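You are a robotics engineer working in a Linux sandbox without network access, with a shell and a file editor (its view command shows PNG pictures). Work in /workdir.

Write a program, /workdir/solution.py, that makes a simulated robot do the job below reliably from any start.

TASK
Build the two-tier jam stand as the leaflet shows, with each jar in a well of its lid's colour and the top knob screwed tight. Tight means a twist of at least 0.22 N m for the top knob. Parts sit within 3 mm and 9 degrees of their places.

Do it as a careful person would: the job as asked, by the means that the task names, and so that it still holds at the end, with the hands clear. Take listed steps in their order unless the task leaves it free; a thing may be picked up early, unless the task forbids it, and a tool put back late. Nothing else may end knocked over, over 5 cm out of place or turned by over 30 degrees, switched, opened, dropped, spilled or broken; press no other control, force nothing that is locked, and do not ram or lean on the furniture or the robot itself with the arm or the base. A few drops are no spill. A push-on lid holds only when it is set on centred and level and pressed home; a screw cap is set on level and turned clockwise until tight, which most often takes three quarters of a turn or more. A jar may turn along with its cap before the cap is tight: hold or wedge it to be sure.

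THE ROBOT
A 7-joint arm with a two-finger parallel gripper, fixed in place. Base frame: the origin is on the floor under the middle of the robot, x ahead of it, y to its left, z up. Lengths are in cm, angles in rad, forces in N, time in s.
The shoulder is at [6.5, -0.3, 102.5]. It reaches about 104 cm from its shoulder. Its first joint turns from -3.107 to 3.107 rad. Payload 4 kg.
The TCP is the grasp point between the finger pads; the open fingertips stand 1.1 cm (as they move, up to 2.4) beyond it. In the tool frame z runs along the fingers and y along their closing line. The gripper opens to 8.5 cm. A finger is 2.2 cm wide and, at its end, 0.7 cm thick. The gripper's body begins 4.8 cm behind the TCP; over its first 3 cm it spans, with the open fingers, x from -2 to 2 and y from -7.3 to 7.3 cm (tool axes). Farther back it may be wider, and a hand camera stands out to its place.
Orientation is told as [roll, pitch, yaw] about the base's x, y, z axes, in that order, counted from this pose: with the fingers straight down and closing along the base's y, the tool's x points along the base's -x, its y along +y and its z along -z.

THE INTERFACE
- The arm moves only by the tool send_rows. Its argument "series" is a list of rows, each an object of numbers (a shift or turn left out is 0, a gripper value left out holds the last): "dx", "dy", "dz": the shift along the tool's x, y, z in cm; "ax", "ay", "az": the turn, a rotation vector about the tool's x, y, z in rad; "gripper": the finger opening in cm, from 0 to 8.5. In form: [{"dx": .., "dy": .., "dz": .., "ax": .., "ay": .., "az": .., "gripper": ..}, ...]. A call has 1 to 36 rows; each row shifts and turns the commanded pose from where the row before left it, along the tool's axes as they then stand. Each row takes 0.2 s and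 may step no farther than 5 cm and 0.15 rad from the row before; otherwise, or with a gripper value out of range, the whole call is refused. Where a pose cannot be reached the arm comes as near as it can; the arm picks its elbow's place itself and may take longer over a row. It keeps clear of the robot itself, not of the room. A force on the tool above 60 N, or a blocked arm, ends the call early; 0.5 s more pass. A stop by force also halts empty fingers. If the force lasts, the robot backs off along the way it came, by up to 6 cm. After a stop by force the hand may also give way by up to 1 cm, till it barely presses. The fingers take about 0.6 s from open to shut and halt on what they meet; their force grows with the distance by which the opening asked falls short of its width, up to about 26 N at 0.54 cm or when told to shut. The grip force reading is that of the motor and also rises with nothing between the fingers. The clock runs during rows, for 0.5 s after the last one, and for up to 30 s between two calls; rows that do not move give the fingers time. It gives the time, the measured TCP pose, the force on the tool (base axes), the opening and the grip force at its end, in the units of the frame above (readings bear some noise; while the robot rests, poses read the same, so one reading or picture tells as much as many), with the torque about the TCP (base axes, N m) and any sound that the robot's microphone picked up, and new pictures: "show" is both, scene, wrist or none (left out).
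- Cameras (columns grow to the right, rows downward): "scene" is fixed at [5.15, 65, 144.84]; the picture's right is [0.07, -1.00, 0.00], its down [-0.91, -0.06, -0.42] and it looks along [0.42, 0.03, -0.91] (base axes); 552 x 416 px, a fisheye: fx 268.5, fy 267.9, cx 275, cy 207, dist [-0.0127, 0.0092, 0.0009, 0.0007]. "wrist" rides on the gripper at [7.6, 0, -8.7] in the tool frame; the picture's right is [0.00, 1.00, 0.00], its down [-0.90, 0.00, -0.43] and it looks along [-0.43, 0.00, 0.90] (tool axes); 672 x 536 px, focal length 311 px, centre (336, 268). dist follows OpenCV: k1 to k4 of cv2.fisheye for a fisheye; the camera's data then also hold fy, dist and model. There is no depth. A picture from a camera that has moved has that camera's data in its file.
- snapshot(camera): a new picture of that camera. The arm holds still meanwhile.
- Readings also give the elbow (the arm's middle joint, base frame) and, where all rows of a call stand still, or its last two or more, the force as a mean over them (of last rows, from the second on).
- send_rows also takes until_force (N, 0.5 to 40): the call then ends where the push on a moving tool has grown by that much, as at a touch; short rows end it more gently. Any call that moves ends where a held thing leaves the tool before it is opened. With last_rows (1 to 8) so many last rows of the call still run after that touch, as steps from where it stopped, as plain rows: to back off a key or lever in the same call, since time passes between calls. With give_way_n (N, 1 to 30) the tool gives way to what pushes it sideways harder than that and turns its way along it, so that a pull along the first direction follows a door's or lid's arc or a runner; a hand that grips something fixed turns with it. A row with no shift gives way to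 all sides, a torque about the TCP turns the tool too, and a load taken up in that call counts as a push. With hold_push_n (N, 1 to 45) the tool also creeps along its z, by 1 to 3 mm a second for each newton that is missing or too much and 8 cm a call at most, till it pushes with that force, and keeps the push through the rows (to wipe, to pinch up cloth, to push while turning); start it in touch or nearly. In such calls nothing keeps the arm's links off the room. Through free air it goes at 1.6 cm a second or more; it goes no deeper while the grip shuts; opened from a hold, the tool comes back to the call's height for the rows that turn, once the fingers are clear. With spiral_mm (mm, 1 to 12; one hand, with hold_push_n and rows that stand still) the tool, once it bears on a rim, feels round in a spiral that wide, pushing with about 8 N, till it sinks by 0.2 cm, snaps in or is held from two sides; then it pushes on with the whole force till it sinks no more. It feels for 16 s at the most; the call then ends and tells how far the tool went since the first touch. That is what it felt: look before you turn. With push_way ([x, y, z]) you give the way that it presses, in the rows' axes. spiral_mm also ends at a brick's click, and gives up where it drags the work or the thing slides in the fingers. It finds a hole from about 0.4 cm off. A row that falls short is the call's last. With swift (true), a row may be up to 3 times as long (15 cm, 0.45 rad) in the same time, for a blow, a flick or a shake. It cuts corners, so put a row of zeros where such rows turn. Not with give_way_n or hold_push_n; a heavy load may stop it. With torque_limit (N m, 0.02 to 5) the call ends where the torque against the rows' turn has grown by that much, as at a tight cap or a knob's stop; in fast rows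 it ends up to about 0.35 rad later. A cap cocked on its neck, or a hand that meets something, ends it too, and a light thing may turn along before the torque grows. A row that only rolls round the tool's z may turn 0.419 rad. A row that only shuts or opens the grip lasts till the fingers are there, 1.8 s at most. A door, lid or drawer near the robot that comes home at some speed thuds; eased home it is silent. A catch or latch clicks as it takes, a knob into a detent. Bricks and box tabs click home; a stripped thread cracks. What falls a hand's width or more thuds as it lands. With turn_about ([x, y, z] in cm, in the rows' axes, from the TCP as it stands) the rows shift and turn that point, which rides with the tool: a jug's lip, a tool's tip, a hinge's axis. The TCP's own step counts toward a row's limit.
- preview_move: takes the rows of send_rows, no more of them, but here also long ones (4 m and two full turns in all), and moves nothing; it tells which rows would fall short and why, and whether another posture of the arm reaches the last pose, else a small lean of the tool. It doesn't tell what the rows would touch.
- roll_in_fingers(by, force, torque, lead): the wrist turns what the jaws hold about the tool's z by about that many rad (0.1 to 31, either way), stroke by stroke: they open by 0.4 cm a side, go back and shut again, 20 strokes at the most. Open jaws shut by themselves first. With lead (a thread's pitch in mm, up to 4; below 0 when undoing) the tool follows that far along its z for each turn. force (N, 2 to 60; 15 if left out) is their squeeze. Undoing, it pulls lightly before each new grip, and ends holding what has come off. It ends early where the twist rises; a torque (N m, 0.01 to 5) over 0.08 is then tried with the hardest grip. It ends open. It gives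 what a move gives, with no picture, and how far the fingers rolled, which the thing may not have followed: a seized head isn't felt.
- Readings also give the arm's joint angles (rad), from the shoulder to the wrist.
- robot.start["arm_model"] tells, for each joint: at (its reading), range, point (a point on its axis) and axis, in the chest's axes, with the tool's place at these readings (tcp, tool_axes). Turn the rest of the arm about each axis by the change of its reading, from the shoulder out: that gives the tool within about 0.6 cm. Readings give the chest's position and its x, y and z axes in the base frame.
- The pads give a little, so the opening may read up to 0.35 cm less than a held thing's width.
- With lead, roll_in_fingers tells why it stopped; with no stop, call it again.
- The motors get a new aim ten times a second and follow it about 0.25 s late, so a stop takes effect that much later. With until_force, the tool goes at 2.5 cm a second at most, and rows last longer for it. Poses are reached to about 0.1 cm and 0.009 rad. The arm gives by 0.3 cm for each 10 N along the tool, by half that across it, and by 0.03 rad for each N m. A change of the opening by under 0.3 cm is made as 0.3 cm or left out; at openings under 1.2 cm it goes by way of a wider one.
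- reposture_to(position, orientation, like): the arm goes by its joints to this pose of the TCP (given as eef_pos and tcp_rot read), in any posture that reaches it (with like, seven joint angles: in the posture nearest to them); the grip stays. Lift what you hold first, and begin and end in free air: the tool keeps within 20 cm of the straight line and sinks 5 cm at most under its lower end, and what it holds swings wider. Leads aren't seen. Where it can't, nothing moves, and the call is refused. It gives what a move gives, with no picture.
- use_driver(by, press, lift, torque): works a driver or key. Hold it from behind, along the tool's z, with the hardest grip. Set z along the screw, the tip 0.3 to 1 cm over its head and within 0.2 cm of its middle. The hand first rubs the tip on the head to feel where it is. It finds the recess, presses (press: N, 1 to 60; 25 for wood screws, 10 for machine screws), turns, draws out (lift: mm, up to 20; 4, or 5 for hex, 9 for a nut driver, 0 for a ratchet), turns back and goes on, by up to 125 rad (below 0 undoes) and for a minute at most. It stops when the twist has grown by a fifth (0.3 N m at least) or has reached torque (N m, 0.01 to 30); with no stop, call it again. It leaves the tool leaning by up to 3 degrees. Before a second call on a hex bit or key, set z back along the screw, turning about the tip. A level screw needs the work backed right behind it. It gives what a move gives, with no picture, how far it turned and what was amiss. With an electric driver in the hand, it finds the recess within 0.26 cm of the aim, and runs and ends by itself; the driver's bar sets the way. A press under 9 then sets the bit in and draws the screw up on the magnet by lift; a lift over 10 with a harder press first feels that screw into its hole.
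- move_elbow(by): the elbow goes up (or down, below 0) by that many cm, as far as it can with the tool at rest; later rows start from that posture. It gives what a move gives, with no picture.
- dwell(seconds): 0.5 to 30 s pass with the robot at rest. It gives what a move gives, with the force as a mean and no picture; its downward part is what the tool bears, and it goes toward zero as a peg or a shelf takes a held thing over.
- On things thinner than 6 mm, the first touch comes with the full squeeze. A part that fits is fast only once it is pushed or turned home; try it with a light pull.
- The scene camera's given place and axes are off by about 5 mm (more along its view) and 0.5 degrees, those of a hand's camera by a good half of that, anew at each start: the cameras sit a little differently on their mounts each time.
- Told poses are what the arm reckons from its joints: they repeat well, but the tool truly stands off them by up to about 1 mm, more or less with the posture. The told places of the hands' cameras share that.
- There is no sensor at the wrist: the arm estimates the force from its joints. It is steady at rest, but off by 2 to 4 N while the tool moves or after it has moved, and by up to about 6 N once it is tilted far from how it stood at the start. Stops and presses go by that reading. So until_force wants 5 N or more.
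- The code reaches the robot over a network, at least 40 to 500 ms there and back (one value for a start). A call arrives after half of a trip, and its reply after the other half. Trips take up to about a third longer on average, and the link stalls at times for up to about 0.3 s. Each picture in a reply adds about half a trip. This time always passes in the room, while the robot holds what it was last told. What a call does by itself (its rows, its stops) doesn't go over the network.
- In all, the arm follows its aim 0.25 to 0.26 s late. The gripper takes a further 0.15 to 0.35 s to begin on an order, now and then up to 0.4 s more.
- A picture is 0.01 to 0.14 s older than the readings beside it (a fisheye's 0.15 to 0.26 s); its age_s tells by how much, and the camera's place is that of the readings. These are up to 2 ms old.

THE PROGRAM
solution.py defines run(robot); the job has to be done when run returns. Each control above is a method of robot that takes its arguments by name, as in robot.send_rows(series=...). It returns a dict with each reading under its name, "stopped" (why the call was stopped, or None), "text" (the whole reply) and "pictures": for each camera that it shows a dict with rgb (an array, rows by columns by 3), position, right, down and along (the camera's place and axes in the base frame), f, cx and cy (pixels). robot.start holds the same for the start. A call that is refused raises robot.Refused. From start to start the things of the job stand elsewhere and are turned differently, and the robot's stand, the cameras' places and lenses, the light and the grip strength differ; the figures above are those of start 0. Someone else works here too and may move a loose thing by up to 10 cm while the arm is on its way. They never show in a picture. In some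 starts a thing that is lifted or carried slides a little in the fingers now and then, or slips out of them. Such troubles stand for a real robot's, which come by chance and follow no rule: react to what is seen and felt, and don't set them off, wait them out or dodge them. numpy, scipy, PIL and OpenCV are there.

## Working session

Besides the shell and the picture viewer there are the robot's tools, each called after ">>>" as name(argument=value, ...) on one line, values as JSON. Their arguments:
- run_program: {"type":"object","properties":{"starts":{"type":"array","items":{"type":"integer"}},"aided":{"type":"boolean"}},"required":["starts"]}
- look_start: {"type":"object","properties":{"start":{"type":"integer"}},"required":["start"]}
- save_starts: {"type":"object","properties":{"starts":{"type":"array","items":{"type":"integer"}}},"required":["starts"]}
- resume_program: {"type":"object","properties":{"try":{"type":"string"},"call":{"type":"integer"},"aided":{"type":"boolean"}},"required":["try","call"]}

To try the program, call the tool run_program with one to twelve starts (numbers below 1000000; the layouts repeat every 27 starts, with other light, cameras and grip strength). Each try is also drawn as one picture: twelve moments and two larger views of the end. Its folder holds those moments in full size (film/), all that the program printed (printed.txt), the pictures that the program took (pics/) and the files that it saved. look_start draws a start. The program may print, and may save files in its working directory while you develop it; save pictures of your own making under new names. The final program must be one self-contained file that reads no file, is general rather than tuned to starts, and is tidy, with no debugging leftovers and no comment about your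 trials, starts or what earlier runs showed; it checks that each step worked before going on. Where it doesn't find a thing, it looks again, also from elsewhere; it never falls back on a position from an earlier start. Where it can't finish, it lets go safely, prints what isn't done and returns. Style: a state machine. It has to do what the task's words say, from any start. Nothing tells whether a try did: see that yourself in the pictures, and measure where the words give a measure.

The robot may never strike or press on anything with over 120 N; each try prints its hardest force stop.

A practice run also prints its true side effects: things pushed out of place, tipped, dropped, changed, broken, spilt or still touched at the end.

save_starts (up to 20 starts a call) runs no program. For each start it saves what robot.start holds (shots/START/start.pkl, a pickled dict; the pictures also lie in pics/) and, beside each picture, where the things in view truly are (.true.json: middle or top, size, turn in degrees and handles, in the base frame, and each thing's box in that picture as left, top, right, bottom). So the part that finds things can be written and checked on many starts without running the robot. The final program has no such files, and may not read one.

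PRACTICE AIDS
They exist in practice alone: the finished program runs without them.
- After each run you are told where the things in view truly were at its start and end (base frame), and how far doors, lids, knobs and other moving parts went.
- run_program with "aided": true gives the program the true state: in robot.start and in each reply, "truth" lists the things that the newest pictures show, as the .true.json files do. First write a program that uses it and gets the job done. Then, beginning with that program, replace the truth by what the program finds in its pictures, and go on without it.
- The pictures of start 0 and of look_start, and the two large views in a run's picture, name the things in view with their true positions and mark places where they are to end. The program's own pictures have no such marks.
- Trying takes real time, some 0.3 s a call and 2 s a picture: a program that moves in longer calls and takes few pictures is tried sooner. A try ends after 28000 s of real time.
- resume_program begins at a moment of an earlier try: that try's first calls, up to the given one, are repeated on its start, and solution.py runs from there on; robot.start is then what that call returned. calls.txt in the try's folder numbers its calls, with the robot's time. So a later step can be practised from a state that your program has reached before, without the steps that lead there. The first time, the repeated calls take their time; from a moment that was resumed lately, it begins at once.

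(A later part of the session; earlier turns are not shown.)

```bash
cd /workdir && ls -la . src dev && cat src/a_base.py src/b_parts.py
```

```text
.:
total 40
drwxr-xr-x  8 agent agent 4096 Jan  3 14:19 .
drwxr-xr-x 22 root  root  4096 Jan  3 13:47 ..
drwxr-xr-x  2 agent agent 4096 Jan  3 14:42 dev
drwxr-xr-x  2 agent agent 4096 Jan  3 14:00 pics
drwxr-xr-x 28 agent agent 4096 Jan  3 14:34 runs
drwxr-xr-x 29 agent agent 4096 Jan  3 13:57 shots
-rw-r--r--  1 agent agent 5358 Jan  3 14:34 solution.py
drwxr-xr-x  2 agent agent 4096 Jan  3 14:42 src
drwxr-xr-x  3 agent agent 4096 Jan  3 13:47 start0

dev:
total 80
drwxr-xr-x 2 agent agent 4096 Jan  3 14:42 .
drwxr-xr-x 8 agent agent 4096 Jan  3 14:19 ..
-rw-r--r-- 1 agent agent 4781 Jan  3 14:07 base.py
-rw-r--r-- 1 agent agent 1289 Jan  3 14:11 col.py
-rw-r--r-- 1 agent agent  947 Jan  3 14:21 data.py
-rw-r--r-- 1 agent agent 1095 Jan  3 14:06 handgrid.py
-rw-r--r-- 1 agent agent  488 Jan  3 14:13 known.py
-rw-r--r-- 1 agent agent 1284 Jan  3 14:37 lib.py
-rw-r--r-- 1 agent agent  821 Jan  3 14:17 mont.py
-rw-r--r-- 1 agent agent  843 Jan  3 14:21 mont2.py
-rw-r--r-- 1 agent agent  601 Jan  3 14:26 mont3.py
-rw-r--r-- 1 agent agent  290 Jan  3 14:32 mont4.py
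-rw-r--r-- 1 agent agent  592 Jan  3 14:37 t_det.py
-rw-r--r-- 1 agent agent 1811 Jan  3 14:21 t_fit.py
-rw-r--r-- 1 agent agent  944 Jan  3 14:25 t_ik.py
-rw-r--r-- 1 agent agent  810 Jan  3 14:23 t_map.py
-rw-r--r-- 1 agent agent 1798 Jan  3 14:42 t_plan.py
-rw-r--r-- 1 agent agent 1651 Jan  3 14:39 t_world.py
-rw-r--r-- 1 agent agent 1321 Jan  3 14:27 t_yaw.py

src:
total 72
drwxr-xr-x 2 agent agent  4096 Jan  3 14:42 .
drwxr-xr-x 8 agent agent  4096 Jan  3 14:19 ..
-rw-r--r-- 1 agent agent  5540 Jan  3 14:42 a_base.py
-rw-r--r-- 1 agent agent  7737 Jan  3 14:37 b_parts.py
-rw-r--r-- 1 agent agent 19730 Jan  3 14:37 c_vision.py
-rw-r--r-- 1 agent agent  5998 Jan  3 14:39 d_world.py
-rw-r--r-- 1 agent agent 17688 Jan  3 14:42 e_planner.py
"""Builds the two-tier jam stand of the leaflet.

The hand camera finds the parts by colour, locates them by fitting their outlines and
calibrates itself on them. A planner picks hand poses that are in reach and clear of
the other things. A state machine works through the leaflet's steps and checks each.
Lengths are in cm, angles in rad, all in the robot's base frame unless said otherwise.
"""
from collections import Counter, namedtuple

import cv2
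import numpy as np
from scipy.spatial.transform import Rotation

UP = np.array([0.0, 0.0, 1.0])
TABLE = 74.0
HIGH = 106.0  # a hand at this height is above everything on the table


# ---------------------------------------------------------------- geometry

def wrap(angle, period=2 * np.pi):
    return (angle + period / 2) % period - period / 2


def unit(v):
    return v / max(np.linalg.norm(v), 1e-9)


def ramp(x, low, high):
    """0 at low, 1 at high."""
    return np.clip((x - low) / (high - low), 0, 1)


def way(angle):
    """The level unit vector at this angle, or one for each of an array of angles."""
    return np.stack([np.cos(angle), np.sin(angle), np.zeros_like(angle)], -1)


def circle(count):
    return way((np.arange(count) + 0.5) * 2 * np.pi / count)


def apart(a, b):
    """The level distance between points."""
    a, b = np.asarray(a), np.asarray(b)
    return np.hypot(a[..., 0] - b[..., 0], a[..., 1] - b[..., 1])


def bearing(a, b):
    """The direction in which b lies from a."""
    a, b = np.asarray(a), np.asarray(b)
    return np.arctan2(b[..., 1] - a[..., 1], b[..., 0] - a[..., 0])


def at_height(point, z):
    return np.array([point[0], point[1], z], float)


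def combinations(*lists):
    """All ways to take one value from each list, as rows."""
    return np.stack(np.meshgrid(*lists, indexing="ij"), -1).reshape(-1, len(lists)).astype(float)


def separation(*gaps):
    """The signed distance that results from gaps along directions at right angles."""
    outside = np.sqrt(sum(np.maximum(gap, 0) ** 2 for gap in gaps))
    widest = gaps[0]
    for gap in gaps[1:]:
        widest = np.maximum(widest, gap)
    return outside + np.minimum(widest, 0)


def rot(vector):
    return Rotation.from_rotvec(vector).as_matrix()


def rotvec(matrix):
    return Rotation.from_matrix(matrix).as_rotvec()


def spin(axis, angle):
    """Rotations about a coordinate axis (0, 1 or 2), for one angle or an array of them."""
    angle = np.asarray(angle, float)
    i, j = (axis + 1) % 3, (axis + 2) % 3
    m = np.zeros(angle.shape + (3, 3))
    m[..., axis, axis] = 1
    m[..., i, i] = m[..., j, j] = np.cos(angle)
    m[..., j, i] = np.sin(angle)
    m[..., i, j] = -np.sin(angle)
    return m


# ---------------------------------------------------------------- the robot's build

# A pose of the hand is [x, y, z, heading, tilt]: the camera is on the heading's side of the
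# hand, and the fingers are swung that way from straight down by the tilt.

SHOULDER = np.array([6.0, 0.0, 102.47])
MAST = np.array([-7.7, 13.0])
UPPER_ARM, FOREARM, WRIST_TO_TCP = 42.1, 31.43, 30.95
JOINT_LIMITS = np.array([3.05, 2.2, 3.05, 2.53, 3.05, 2.04, 3.05])
FINGERS_DOWN = np.diag([-1.0, 1.0, -1.0])
OPEN, PAD = 8.5, 1.1  # the widest opening, and half the width of a finger


def azimuth(point):
    return bearing(SHOULDER, point)


def radius(point):
    return apart(point, SHOULDER)


def attitude(heading, tilt):
    """The tool's axes at this heading and tilt."""
    return spin(2, heading) @ spin(1, -np.asarray(tilt)) @ np.diag([1.0, -1.0, -1.0])


def axes_at(poses):
    return attitude(poses[..., 3], poses[..., 4])


def raised(poses, height):
    return poses + np.multiply.outer(height, [0, 0, 1, 0, 0])


def tool_pose(reply):
    turn = Rotation.from_euler("xyz", reply["tcp_rot"]).as_matrix()
    return np.array(reply["eef_pos"], float), turn @ FINGERS_DOWN


def fingertip(opening):
    """How far the fingertips stand beyond the TCP."""
    return np.sqrt(5.7 ** 2 - (opening / 2 - 0.65) ** 2) - 3.3


def hand_hulls(opening):
    """Convex pieces of the hand that its camera sees, as corner points in the tool frame."""
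    gap, tip = opening / 2, fingertip(opening)
    knuckle = combinations((-1.9, 1.9), (gap + 0.1, gap + 3.1), (tip - 4.7,))
    pad = np.vstack([combinations((-PAD, PAD), (gap, gap + 0.85), (tip,)),
                     combinations((-PAD, PAD), (gap, gap + 1.4), (tip - 1.9, tip - 3.8))])
    joint = np.vstack([combinations((-1.4, 1.4), (gap + 0.1, gap + 1.9), (tip - 3.5,)), knuckle])
    links = np.vstack([knuckle, combinations((-1.9, 1.9), (0.7, 7.3), (-7.0,))])
    right = [pad, joint, links]
    return right + [h * [1, -1, 1] for h in right] + [combinations((-2, 2), (-3.5, 3.5), (-4.8, -7.0))]


def hand_boxes(opening):
    """One half of the hand, from the fingertip to the wrist, as ranges along the tool's axes."""
    gap, tip = opening / 2, fingertip(opening)
    return np.array([[(-PAD, PAD), (gap, gap + 0.9), (tip - 1.0, tip)],
                     [(-PAD, PAD), (gap, gap + 1.35), (tip - 3.8, tip - 1.0)],
                     [(-1.95, 1.95), (gap, gap + 3.1), (-4.8, tip - 3.8)],
                     [(-2.0, 2.0), (-1.0, 6.4 + 0.22 * gap), (-10.4, -4.8)],
                     [(-5.5, 0.0), (-1.0, 2.0), (-12.4, -8.7)],
                     [(0.0, 10.2), (-1.0, 1.5), (-12.5, -8.4)],
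                     [(-3.75, 3.75), (-1.0, 3.75), (-15.0, -10.4)],
                     [(-4.5, 8.6), (-1.0, 4.6), (-17.5, -14.3)],
                     [(-4.5, 4.5), (-1.0, 4.5), (-WRIST_TO_TCP, -17.5)]])


# ---------------------------------------------------------------- the parts

RED, ORANGE, PURPLE = "red jar", "orange jar", "purple jar"
FOOT, LARGE, SMALL = "foot", "large tier", "small tier"
BLACK, BRASS, GREEN = "black sleeve", "brass sleeve", "green sleeve"
WASHER, KNOB = "washer", "top knob"
JARS, TIERS, SLEEVES = (RED, ORANGE, PURPLE), (LARGE, SMALL), (BLACK, BRASS, GREEN)
STACK = (BLACK, LARGE, BRASS, SMALL, GREEN, WASHER, KNOB)  # on the post, from the bottom up

# radius and height
SIZE = {RED: (2.08, 4.2), ORANGE: (2.08, 4.2), PURPLE: (2.08, 4.2),
        FOOT: (7.2, 20.6), LARGE: (11.5, 2.8), SMALL: (7.8, 2.8),
        BLACK: (1.23, 2.0), BRASS: (1.23, 5.2), GREEN: (1.23, 3.4),
        WASHER: (1.62, 0.8), KNOB: (1.63, 3.6)}
COUNT = {kind: 4 if kind in JARS else 1 for kind in SIZE}

FOOT_RIM, FOOT_TOP, POST_TOP = 1.0, 2.0, 17.2  # heights on the foot; the stud stands on the post
PLATE, RING = 0.7, 1.3  # heights on a tier
LID, KNOB_HEAD = 2.9, (1.8, 3.1)  # heights on a jar and on the knob
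POST, HUB, HOLE = 0.49, 1.24, 0.54  # half widths of the square shapes
STUD, STUD_TIP, SLEEVE_BORE, WASHER_BORE, KNOB_TOP = 0.38, 0.26, 0.89, 0.52, 1.27  # radii
WELL, WELL_RING = 2.25, 2.64  # radii of a well, inside and outside


def wells(tier):
    """The middles of a tier's wells in its own frame, each with the jar that it takes."""
    if tier == LARGE:
        return [(8.7 * way(k * np.pi / 4), (RED, ORANGE)[k % 2]) for k in range(8)]
    return [(5.0 * way(k * np.pi / 2), PURPLE) for k in range(4)]


def seat(kind):
    """The height at which a part sits on the post."""
    return TABLE + FOOT_TOP + sum(SIZE[below][1] for below in STACK[:STACK.index(kind)])


def line(a, b, count, weight):
    """Edge samples (point, tangent, weight) along a straight edge."""
    s = (np.arange(count)[:, None] + 0.5) / count
    return np.hstack([a + s * (b - a), np.tile(np.append(unit(b - a), weight), (count, 1))])


def round_edges(eye, r, z0, z1, count, middle=(0, 0, 0), bore=False, crease=0.5, low=0.4, sides=0):
    """Edge samples of a cylinder or a bore that are seen from eye.

    crease weighs the near end's rim where it meets a visible wall, low the far end's rim.
    """
    out = circle(count)
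    to_eye = (eye - middle) * [1, 1, 0]
    wall_seen = (out @ to_eye > r) != bore
    if eye[2] < (z0 + z1) / 2:
        z0, z1 = z1, z0
    cap_seen = abs(eye[2] - z0) > abs(z1 - z0)
    found = []
    for z, weight in ((z1, np.where(wall_seen, crease if cap_seen else 1.0, float(cap_seen))),
                      (z0, low * wall_seen)):
        found.append(np.column_stack([middle + r * out + z * UP, np.cross(UP, out), weight]))
    distance = np.linalg.norm(to_eye)
    if sides and distance > r + 0.15 * abs(eye[2] - z1):
        for sign in (-1, 1):
            side = middle + r * way(bearing(middle, eye) + sign * np.arccos(r / distance))
            found.append(line(side + z0 * UP, side + z1 * UP, sides, 1.0))
    found = np.vstack(found)
    return found[found[:, 6] > 0]


def square_edges(eye, half, z0, z1, count, rim=1.0, upright=1.0, crease=0.5):
    """Edge samples of the top rim and the upright edges of a square prism."""
    found = [np.zeros((0, 7))]
    for k in range(4):
        normal, onward = way(k * np.pi / 2), way((k + 1) * np.pi / 2)
        corner = half * (normal + onward)
        seen = eye @ normal > half, eye @ onward > half
        if rim:
            middle = half * normal + z1 * UP
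            found.append(line(middle - 0.8 * half * onward, middle + 0.8 * half * onward,
                              count, rim * (crease if seen[0] else 1.0)))
        if upright and any(seen):
            found.append(line(corner + z0 * UP, corner + z1 * UP, count, upright * (crease if all(seen) else 1.0)))
    return np.vstack(found)


def outline(kind, eye):
    """Edge samples of a part as seen from eye, all in the part's own frame."""
    r, height = SIZE[kind]
    if kind in JARS:
        found = [round_edges(eye, r, LID, height - 0.05, 48, crease=0, low=0.3, sides=3)]
    elif kind in SLEEVES:
        found = [round_edges(eye, r, 0, height, 32, low=0.3, sides=int(2 * height)),
                 round_edges(eye, SLEEVE_BORE, 0, height, 24, bore=True, crease=1, low=0)]
    elif kind == WASHER:
        found = [round_edges(eye, r, 0, height, 40, crease=1, low=0),
                 round_edges(eye, WASHER_BORE, 0, height, 12, bore=True, crease=1, low=0)]
    elif kind == KNOB:
        found = [round_edges(eye, r, *KNOB_HEAD, 40, crease=0, low=0.5, sides=3),
                 round_edges(eye, KNOB_TOP, 0, height, 10, crease=1, low=0)]
    elif kind in TIERS:
        found = [round_edges(eye, r, 0, PLATE, 72, crease=0.3, low=0),
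                 square_edges(eye, HUB, PLATE, height, 5, upright=0.5),
                 square_edges(eye, HOLE, 0, height, 2, upright=0, crease=1)]
        for middle, _ in wells(kind):
            found.append(round_edges(eye, WELL_RING, PLATE, RING, 20, middle, crease=0))
            found.append(round_edges(eye, WELL, PLATE, RING, 20, middle, bore=True, crease=0))
    else:
        found = [round_edges(eye, r, 0, FOOT_RIM, 72, crease=0, low=0.3),
                 round_edges(eye, STUD, POST_TOP + 0.5, height - 0.2, 12, crease=0, low=0, sides=8),
                 round_edges(eye, STUD_TIP, 0, height, 12, crease=1, low=0)]
    return np.vstack(found)


class Thing:
    """A part and its pose: the middle of its underside, and its axes."""

    def __init__(self, kind, origin, axes=None, score=0.0):
        self.kind, self.score = kind, score
        self.origin = np.array(origin, float)
        self.axes = np.eye(3) if axes is None else np.array(axes, float)
        self.radius, self.height = SIZE[kind]

    def copy(self):
        return Thing(self.kind, self.origin, self.axes, self.score)

    def take_pose(self, other):
        self.origin, self.axes = other.origin.copy(), other.axes.copy()

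    def point(self, local):
        return self.origin + np.asarray(local, float) @ self.axes.T

    def out_of(self, origin, axes):
        """This thing, taken from a frame with this origin and these axes into the base frame."""
        return Thing(self.kind, origin + axes @ self.origin, axes @ self.axes, self.score)

    def into(self, origin, axes):
        return self.out_of(-axes.T @ origin, axes.T)

    @property
    def middle(self):
        return self.point(self.height / 2 * UP)

    @property
    def yaw(self):
        return float(np.arctan2(self.axes[1, 0], self.axes[0, 0]))

    @property
    def lean(self):
        return float(np.arccos(np.clip(self.axes[2, 2], -1, 1)))

    def edges(self, eye):
        """Points, tangents and weights of the edges that are seen from eye."""
        found = outline(self.kind, (eye - self.origin) @ self.axes)
        return self.point(found[:, :3]), found[:, 3:6] @ self.axes.T, found[:, 6]

    def solids(self):
        """Upright cylinders (x, y, radius, bottom, top) that enclose the thing."""
        if self.lean > 0.3:
            x, y, z = self.middle
            half = self.radius * np.sin(self.lean) + self.height / 2 * abs(np.cos(self.lean))
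            return np.array([[x, y, np.hypot(self.radius, self.height / 2), z - half, z + half]])
        if self.kind == FOOT:
            shape = [(self.radius, FOOT_RIM), (4.0, 1.8), (POST * 2 ** 0.5, self.height)]
        elif self.kind in TIERS:
            shape = [(self.radius, RING), (HUB * 2 ** 0.5, self.height)]
        else:
            shape = [(self.radius, self.height)]
        x, y, z = self.origin
        return np.array([[x, y, r, z, z + top] for r, top in shape])


def solids_of(things):
    return np.vstack([np.zeros((0, 5))] + [thing.solids() for thing in things])
```

```bash
cd /workdir && cat src/c_vision.py
```

```text
# ---------------------------------------------------------------- pictures and outlines

def sample(image, uv):
    """Values of an image at an array of pixel places."""
    flat = np.asarray(uv, np.float32).reshape(-1, 2)
    size = len(flat)
    grid = np.resize(flat, (size // 1000 + 1, 1000, 2))
    values = cv2.remap(image, grid, None, cv2.INTER_LINEAR, borderMode=cv2.BORDER_REPLICATE)
    return values.reshape((-1,) + image.shape[2:])[:size].reshape(np.shape(uv)[:-1] + image.shape[2:])


def blur(image, sigma):
    return cv2.GaussianBlur(image, (0, 0), sigma)


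class Mount:
    """What is learnt about the hand camera: its offset from the told pose, and its colour cast."""

    def __init__(self):
        self.offset = np.zeros(6)
        self.cast = np.array([1.04, 1.0, 0.9], np.float32)

    def learn_cast(self, views):
        grey = np.vstack([view.grey_pixels(view.rgb / self.cast) for view in views])
        if len(grey) > 1000:
            cast = np.median(grey, 0) * self.cast
            self.cast = cast / cast.mean()
        for view in views:
            view.update()


class View:
    """A picture of the hand camera with its geometry, colours and edges."""

    def __init__(self, reply, mount):
        picture = reply["pictures"]["wrist"]
        self.mount = mount
        self.blockers = []
        self.tcp, self.tool = tool_pose(reply)
        self.opening = float(reply["grip_width"])
        self.told_eye = np.array(picture["position"], float)
        self.told_axes = np.array([picture["right"], picture["down"], picture["along"]], float)
        self.focal, self.centre = picture["f"], np.array([picture["cx"], picture["cy"]], float)
        self.rgb = blur(np.asarray(picture["rgb"], np.float32), 0.8)
        gain = 1 / (blur(self.rgb.mean(2), 4) + 20)[..., None]
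        self.gx = cv2.Sobel(self.rgb, cv2.CV_32F, 1, 0, scale=1 / 8) * gain
        self.gy = cv2.Sobel(self.rgb, cv2.CV_32F, 0, 1, scale=1 / 8) * gain
        xx, yy, xy = (self.gx ** 2).sum(2), (self.gy ** 2).sum(2), (self.gx * self.gy).sum(2)
        self.grain = np.dstack([xx - yy, 2 * xy]) / (xx + yy + 0.1 ** 2)[..., None]
        self.update()

    def update(self):
        """Takes over the mount's calibration."""
        self.eye = self.told_eye + self.mount.offset[:3] @ self.told_axes
        self.axes = rot(self.mount.offset[3:]).T @ self.told_axes
        hidden = np.zeros(self.rgb.shape[:2], np.uint8)
        for corners in hand_hulls(self.opening):
            uv = self.project(self.tcp + corners @ self.tool.T)
            cv2.fillConvexPoly(hidden, cv2.convexHull(np.round(uv).astype(np.int32)), 1)
        hidden[[0, -1]] = hidden[:, [0, -1]] = 1
        margin = 9 if self.mount.offset.any() else 25
        self.clear = (1 - cv2.dilate(hidden, np.ones((margin, margin), np.uint8))).astype(np.float32)
        balanced = self.rgb / self.mount.cast
        grey = self.grey_pixels(balanced)
        self.colour = balanced / (float(np.median(grey.mean(1))) if len(grey) > 300 else 140.0)

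    def grey_pixels(self, image):
        pixels = image[::4, ::4][self.clear[::4, ::4] > 0]
        return pixels[(pixels.min(1) > 0.8 * pixels.max(1)) & (pixels.max(1) > 75)]

    def project(self, points):
        local = (np.asarray(points) - self.eye) @ self.axes.T
        return self.centre + self.focal * local[..., :2] / np.maximum(local[..., 2:], 0.5)

    def on_level(self, uv, z):
        """Where the rays through these pixels meet a level plane."""
        flat = (np.asarray(uv, float) - self.centre) / self.focal
        rays = flat @ self.axes[:2] + self.axes[2]
        return self.eye + rays * (z - self.eye[2]) / np.minimum(rays[..., 2:], -0.05)

    def scale(self, point):
        """Pixels for each cm at this point."""
        return self.focal / max((point - self.eye) @ self.axes[2], 1.0)

    def unblocked(self, points, own=None):
        """Which of these points no blocker hides; own is the thing that they lie on."""
        free = np.ones(points.shape[:-1], bool)
        ray = self.eye - points
        length = np.maximum((ray[..., :2] ** 2).sum(-1), 1e-9)
        for x, y, r, bottom, top in solids_of(thing for thing in self.blockers if thing is not own):
            enter = np.maximum((bottom - points[..., 2]) / np.maximum(ray[..., 2], 1e-6), 0)
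            leave = np.minimum((top - 0.05 - points[..., 2]) / np.maximum(ray[..., 2], 1e-6), 1)
            nearest = (((x, y) - points[..., :2]) * ray[..., :2]).sum(-1) / length
            passing = points + ray * np.minimum(np.maximum(nearest, enter), leave)[..., None]
            free &= (enter > leave) | (apart(passing, (x, y)) > r + 0.1)
        return free

    def shows(self, points, own=None):
        return (sample(self.clear, self.project(points)) > 0.99) & self.unblocked(points, own)

    def colours(self, points, own=None):
        """The colours of those points that are in view."""
        return sample(self.colour, self.project(points))[self.shows(points, own)]

    def coverage(self, thing):
        """The share of a thing's outline that is in view."""
        points, _, weights = thing.edges(self.eye)
        return float(weights @ self.shows(points, thing) / weights.sum())

    def trace(self, thing):
        """A thing's edges in this picture: points, pixels, pixel normals, weights, and their full sum."""
        points, tangents, weights = thing.edges(self.eye)
        uv = self.project(points)
        step = self.project(points + 0.01 * tangents) - uv
        normals = step[:, ::-1] * [1, -1] / np.maximum(np.linalg.norm(step, axis=1, keepdims=True), 1e-9)
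        return points, uv, normals, weights * self.unblocked(points, thing), weights.sum()

    def match(self, thing, shifts, most=1000):
        """How well edges run along a thing's outline (-1 to 1), for each shift of it in pixels."""
        _, uv, normals, weights, whole = self.trace(thing)
        stride = np.count_nonzero(weights) // most + 1
        keep = np.flatnonzero(weights)[::stride]
        if not len(keep):
            return np.zeros(len(shifts))
        uv, (nx, ny), weights = uv[keep], normals[keep].T, weights[keep] * stride
        places = uv + shifts[:, None]
        seen = sample(self.clear, places) * weights
        agreement = (sample(self.grain, places) * np.stack([nx ** 2 - ny ** 2, 2 * nx * ny], 1)).sum(-1)
        least = 0.15 if thing in self.blockers else 0.5
        return (agreement * seen).sum(1) / np.maximum(seen.sum(1), least * whole)

    def support(self, thing):
        return float(self.match(thing, np.zeros((1, 2)))[0])

    def slide(self, thing, reach):
        """Shifts a thing on its level, by up to reach, to where its outline matches best."""
        anchor = thing.middle if thing.lean > 0.3 else thing.point(UP * min(thing.height, 3.0))
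        span = min(reach * self.scale(anchor), 100)
        steps = np.linspace(-span, span, 2 * int(span / 1.4) + 3)
        shifts = combinations(steps, steps)
        scores = self.match(thing, shifts, 130)
        best = int(np.argmax(scores))
        thing.origin = thing.origin + self.on_level(self.project(anchor) + shifts[best], anchor[2]) - anchor
        return float(scores[best])

    def across(self, places, normals):
        """The strength of the picture's edges at these places, across these normals."""
        change = sample(self.gx, places) * normals[..., :1] + sample(self.gy, places) * normals[..., 1:]
        return np.linalg.norm(change, axis=-1)

    def measure(self, thing, reach):
        """Finds the picture's edges near a thing's outline.

        Gives the outline's points, their gaps to the edges in pixels, the gaps' gradients
        with respect to a shift of the points, and weights.
        """
        points, uv, normals, weights, _ = self.trace(thing)
        steps = np.arange(-reach - 0.5, reach + 0.6, 0.5)
        strength = self.across(uv[:, None] + steps[:, None] * normals[:, None], normals[:, None])
        left, mid, right = strength[:, :-2], strength[:, 1:-1], strength[:, 2:]
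        peaks = (mid >= left) * (mid > right) * np.sqrt(mid) * np.exp(-0.5 * (steps[1:-1] / reach) ** 2)
        pick = np.arange(len(uv)), peaks.argmax(1)
        left, mid, right = left[pick], mid[pick], right[pick]
        gaps = steps[1:-1][pick[1]] + 0.25 * (right - left) / np.maximum(2 * mid - left - right, 1e-6)
        weights = weights * (peaks[pick] > 0) * ramp(mid, 0.03, 0.14) * (sample(self.clear, uv) > 0.99)
        depth = np.maximum((points - self.eye) @ self.axes[2], 0.5)
        inward = -(normals * (uv - self.centre)).sum(1) / self.focal
        gradients = np.column_stack([normals, inward]) @ self.axes * (self.focal / depth)[:, None]
        keep = weights > 0
        return points[keep], gaps[keep], gradients[keep], weights[keep]


def at_rest(thing):
    """The ways in which a thing at rest may be off: rows of (shift, turn), each one standard deviation."""
    turns = thing.kind in TIERS or thing.lean > 0.3
    return np.diag([2.0, 2.0, 0, 0, 0, 0.3 * turns])


def adjust(sightings, freedom=at_rest, mount=None, reaches=(3, 2, 2, 1.5)):
    """Fits things to the pictures that show them; sightings is a list of (thing, views).

    With a mount, the camera's offset is fitted along with them.
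    """
    views = {view for _, seen in sightings for view in seen}
    ways = [freedom(thing) for thing, _ in sightings]
    mount_ways = np.diag([0.4] * 3 + [0.008] * 3)
    total = np.zeros(6 * len(sightings) + 6)
    if mount:
        total[-6:] = mount.offset / np.diag(mount_ways)
    for reach in reaches:
        normal, right = np.eye(len(total)), -total
        for i, (thing, seen) in enumerate(sightings):
            slots = np.r_[6 * i:6 * i + 6, -6:0]
            for view in seen:
                points, gaps, gradients, weights = view.measure(thing, reach)
                own = np.hstack([gradients, np.cross(points - thing.middle, gradients)]) @ ways[i].T
                camera = -np.hstack([gradients @ view.told_axes.T,
                                     np.cross(points - view.eye, gradients) @ view.axes.T]) @ mount_ways
                rows = np.hstack([own, camera * bool(mount)])
                weights = weights / (1 + (gaps / (0.4 * reach)) ** 2) * min(1.0, 60 / max(weights.sum(), 1))
                normal[np.ix_(slots, slots)] += rows.T @ (rows * weights[:, None])
                right[slots] += rows.T @ (gaps * weights)
        change = np.linalg.solve(normal, right)
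        total = total + change
        for i, (thing, _) in enumerate(sightings):
            step, middle = change[6 * i:6 * i + 6] @ ways[i], thing.middle
            thing.axes = rot(step[3:]) @ thing.axes
            thing.origin = middle + step[:3] - thing.axes[:, 2] * thing.height / 2
        if mount:
            mount.offset = total[-6:] @ mount_ways
            for view in views:
                view.update()


class Post(Thing):
    """The square part of the foot's post, whose edges tell how the foot is turned."""

    def edges(self, eye):
        found = square_edges((eye - self.origin) @ self.axes, POST, 5.0, POST_TOP - 0.3, 40, rim=0, crease=1)
        return self.point(found[:, :3]), found[:, 3:6] @ self.axes.T, found[:, 6]


def turn_to_post(views, foot):
    """Turns the foot so that its square post fits these pictures."""
    def strength(yaw):
        post = Post(FOOT, foot.origin, spin(2, yaw))
        traces = [(view, view.trace(post)) for view in views]
        return sum(np.mean(np.sqrt(view.across(uv, normals)) * sample(view.clear, uv))
                   for view, (_, uv, normals, _, _) in traces)

    post = Post(FOOT, foot.origin, spin(2, max(np.arange(60) * np.pi / 120, key=strength)))
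    adjust([(post, views)], lambda _: np.diag([0.1, 0.1, 0, 0, 0, 0.1]), reaches=(2, 2, 1.5, 1.5))
    foot.axes = post.axes


# ---------------------------------------------------------------- colours and detection

def tints(colour):
    """How much (0 to 1) each white-balanced colour looks like each material."""
    hsv = cv2.cvtColor(np.asarray(colour, np.float32).reshape(-1, 1, 3), cv2.COLOR_RGB2HSV)
    hue, saturation, value = np.moveaxis(hsv.reshape(np.shape(colour)), -1, 0)

    def near(middle, width):
        return ramp(abs(wrap(hue - middle, 360)), width + 8, width)

    shadow = near(35, 20) * ramp(saturation + 0.6 * value, 0.85, 0.7)
    return {RED: near(0, 9) * ramp(saturation, 0.15, 0.4) * ramp(value, 0.15, 0.3),
            ORANGE: near(29, 12) * ramp(saturation, 0.2, 0.75) * ramp(value, 0.4, 0.8),
            PURPLE: near(285, 38) * ramp(saturation, 0.12, 0.35) * ramp(value, 0.06, 0.14),
            "wood": near(35, 15) * ramp(saturation, 0.25, 0.4) * ramp(value, 0.2, 0.4),
            "table": np.maximum(ramp(saturation, 0.25, 0.15), shadow) * ramp(value, 0.14, 0.24)
            * ramp(value, 1.5, 1.35)}


def ring_colours(view, thing, radii, z, count=16):
    """Colours on circles about a thing's axis, where they are in view."""
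    return view.colours(thing.point(np.vstack([r * circle(count) + z * UP for r in radii])), thing)


def surroundings(view, thing):
    """Colours just outside a thing's silhouette."""
    height = FOOT_RIM if thing.kind == FOOT else thing.height
    ends = view.project(thing.point([0 * UP, height * UP]))
    rims = thing.point([(thing.radius + 0.9) * circle(20) + z * UP for z in (0, height)])
    outward = (view.project(rims) - ends[:, None]) @ (ends[1] - ends[0]) * [[-1], [1]] >= 0
    return view.colours(rims[outward], thing)


def likeness(view, thing):
    """How well (0 to 1) the colours at a thing's place suit its kind."""
    kind, height = thing.kind, thing.height
    radii = {FOOT: (4, 6), LARGE: (3, 5), SMALL: (6.8,), KNOB: (0.4, 0.9, 1.4), WASHER: (0.9, 1.2)}
    radii = radii.get(kind, (0.8, 1.6) if kind in JARS else (1.05,))
    top = ring_colours(view, thing, radii, height if thing.radius < 5 else PLATE)
    around = surroundings(view, thing)
    if len(top) < 8 * len(radii) or len(around) < 6:
        return 0.0
    on_grey = tints(around)["table"]
    ground = np.median(around[on_grey > 0.5] if (on_grey > 0.5).sum() > 2 else around, 0)
    r, g, b = np.maximum(np.median(top, 0), 0.01) / np.maximum(ground, 0.02)
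    light, blue, green = (r + g + b) / 3, b / r, g / max(r, b)
    bore = ring_colours(view, thing, (0.1 if kind == WASHER else 0.4,), height, 6)
    hollow = 1 - np.median(bore.mean(1)) / max(np.median(top.mean(1)), 0.02) if len(bore) else 0.0
    shiny = ramp(light, 1.1, 1.3) * ramp(blue, 0.98, 0.9)
    brassy = max(ramp(blue, 0.75, 0.5), shiny) * ramp(green, 1.15, 1.02) * ramp(g / r, 0.3, 0.42)
    if kind in JARS:
        fit = ramp(tints(top)[kind].mean(), 0.05, 0.45) * ramp(blue if kind == ORANGE else 0, 0.85, 0.7)
    elif kind in TIERS:
        painted = paint(view, thing, np.array([thing.yaw]))[0]
        fit = ramp(tints(top)["wood"].mean(), 0.1, 0.4) * ramp(painted, 0.1, 0.4)
    elif kind in (FOOT, BLACK):
        fit = ramp(light, 0.85, 0.65) * ramp(green, 1.35, 1.15) * ramp(blue, 0.5, 0.7) * ramp(blue, 2.2, 1.7)
    elif kind == GREEN:
        fit = ramp(green, 1.1, 1.3)
    elif kind == WASHER:
        fit = ramp(light, 1.05, 1.2) * ramp(hollow, 0.1, 0.25) * ramp(blue, 0.55, 0.7)
    elif kind == BRASS:
        fit = brassy * ramp(hollow, 0.1, 0.4)
    else:
        fit = brassy
    return float(fit * ramp(on_grey.mean(), 0.15, 0.4))


def paint(view, tier, yaws):
    """For each of these yaws of a tier, how much of its red or purple rings shows that colour."""
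    jar = wells(tier.kind)[0][1]
    rings = np.vstack([middle + (WELL + WELL_RING) / 2 * circle(12) + RING * UP
                       for middle, kind in wells(tier.kind) if kind == jar])
    points = tier.origin + np.einsum("yij,pj->ypi", spin(2, yaws), rings)
    seen = view.shows(points, tier)
    return (tints(sample(view.colour, view.project(points)))[jar] * seen).sum(1) / np.maximum(seen.sum(1), 12)


def locate(view, thing, reach):
    """Moves a thing to where its outline fits a picture, within reach of its place, and gives the support."""
    if view.slide(thing, reach) < 0.2:
        return 0.0
    adjust([(thing, [view])], reaches=(3, 2, 1.5))
    return max(view.support(thing), 0.0)


class Chart:
    """A picture redrawn on a level plane, for finding blobs of known size."""
    CELL = 0.3

    def __init__(self, view, z):
        height = view.eye[2] - z
        ahead = view.on_level(view.centre, z) - view.eye
        middle = view.eye + ahead * min(1.0, 0.8 * height / max(np.hypot(*ahead[:2]), 1e-6))
        steps = np.arange(-1.3 * height - 4, 1.3 * height + 4, self.CELL)
        self.points = combinations(middle[0] + steps, middle[1] + steps, [z]).reshape(len(steps), -1, 3)
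        uv = view.project(self.points)
        self.colour = sample(view.colour, uv)
        self.clear = sample(view.clear, uv)
        self.clear[self.clear > 0] *= view.unblocked(self.points[self.clear > 0])

    def mean(self, image, sigma):
        return blur(image * self.clear, sigma / self.CELL) / (blur(self.clear, sigma / self.CELL) + 1e-3)

    def blobs(self, image, r, floor, most, where=True):
        """The places where image is higher in a disc of radius r than round it."""
        response = (self.mean(image, 0.5 * r) - self.mean(image, 1.1 * r)) * ((self.clear > 0.99) & where)
        size = 2 * int(r / self.CELL) + 1
        peaks = (response > floor) & (response >= cv2.dilate(response, np.ones((size, size), np.uint8)))
        return self.points[peaks][np.argsort(-response[peaks])[:most]]

    def seeds(self, wanted):
        """Places worth a closer look, each with a kind of part that might be there."""
        tint = tints(self.colour)
        red, _, blue = np.moveaxis(np.log(self.colour + 0.15), -1, 0)
        on_table = self.mean(tint["table"], 3.0) > 0.2
        on_wood = self.mean(tint["wood"], 3.0) > 0.35
        searches = [((kind,), tint[kind], 2.2, 0.1, 8) for kind in JARS]
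        searches += [(SLEEVES + (KNOB,), -blue, 1.4, 0.08, 35, on_table),
                     ((WASHER, KNOB, BRASS), red, 1.6, 0.025, 35, on_table),
                     (TIERS, -self.colour[..., 0], 1.5, 0.06, 6, on_wood),
                     ((FOOT,), -blue, 7.0, 0.1, 6)]
        return [(point, kind) for kinds, *search in searches if any(kind in wanted for kind in kinds)
                for point in self.blobs(*search) for kind in kinds if kind in wanted]


def detect(view, wanted):
    """The wanted kinds of parts that stand on the table in a picture."""
    found = []
    for point, kind in Chart(view, TABLE + 2.5).seeds(wanted):
        blob_height = FOOT_RIM if kind == FOOT else SIZE[kind][1] * (0.8 if kind in JARS + (WASHER,) else 0.6)
        thing = Thing(kind, at_height(view.on_level(view.project(point), TABLE + blob_height), TABLE))
        for reach in (1.2, 0.6) if kind in TIERS else (2.0 if kind == FOOT else 1.2,):
            if kind in TIERS:
                yaws = np.arange(45) * np.pi / 90
                thing.axes = spin(2, yaws[np.argmax(paint(view, thing, yaws))])
            match = view.slide(thing, reach)
        if match > 0.25 and likeness(view, thing) > 0.1:
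            adjust([(thing, [view])], reaches=(3, 2, 1.5))
            thing.score = view.support(thing) * likeness(view, thing)
            if thing.score > 0.3:
                found.append(thing)
    return best_apart(found)


def best_apart(things):
    """Of things that claim the same place, keeps the best rated."""
    kept = []
    for thing in sorted(things, key=lambda t: -t.score * t.radius ** 0.25):
        if all(apart(thing.middle, k.middle) > 0.75 * (thing.radius + k.radius) for k in kept):
            kept.append(thing)
    return kept
```

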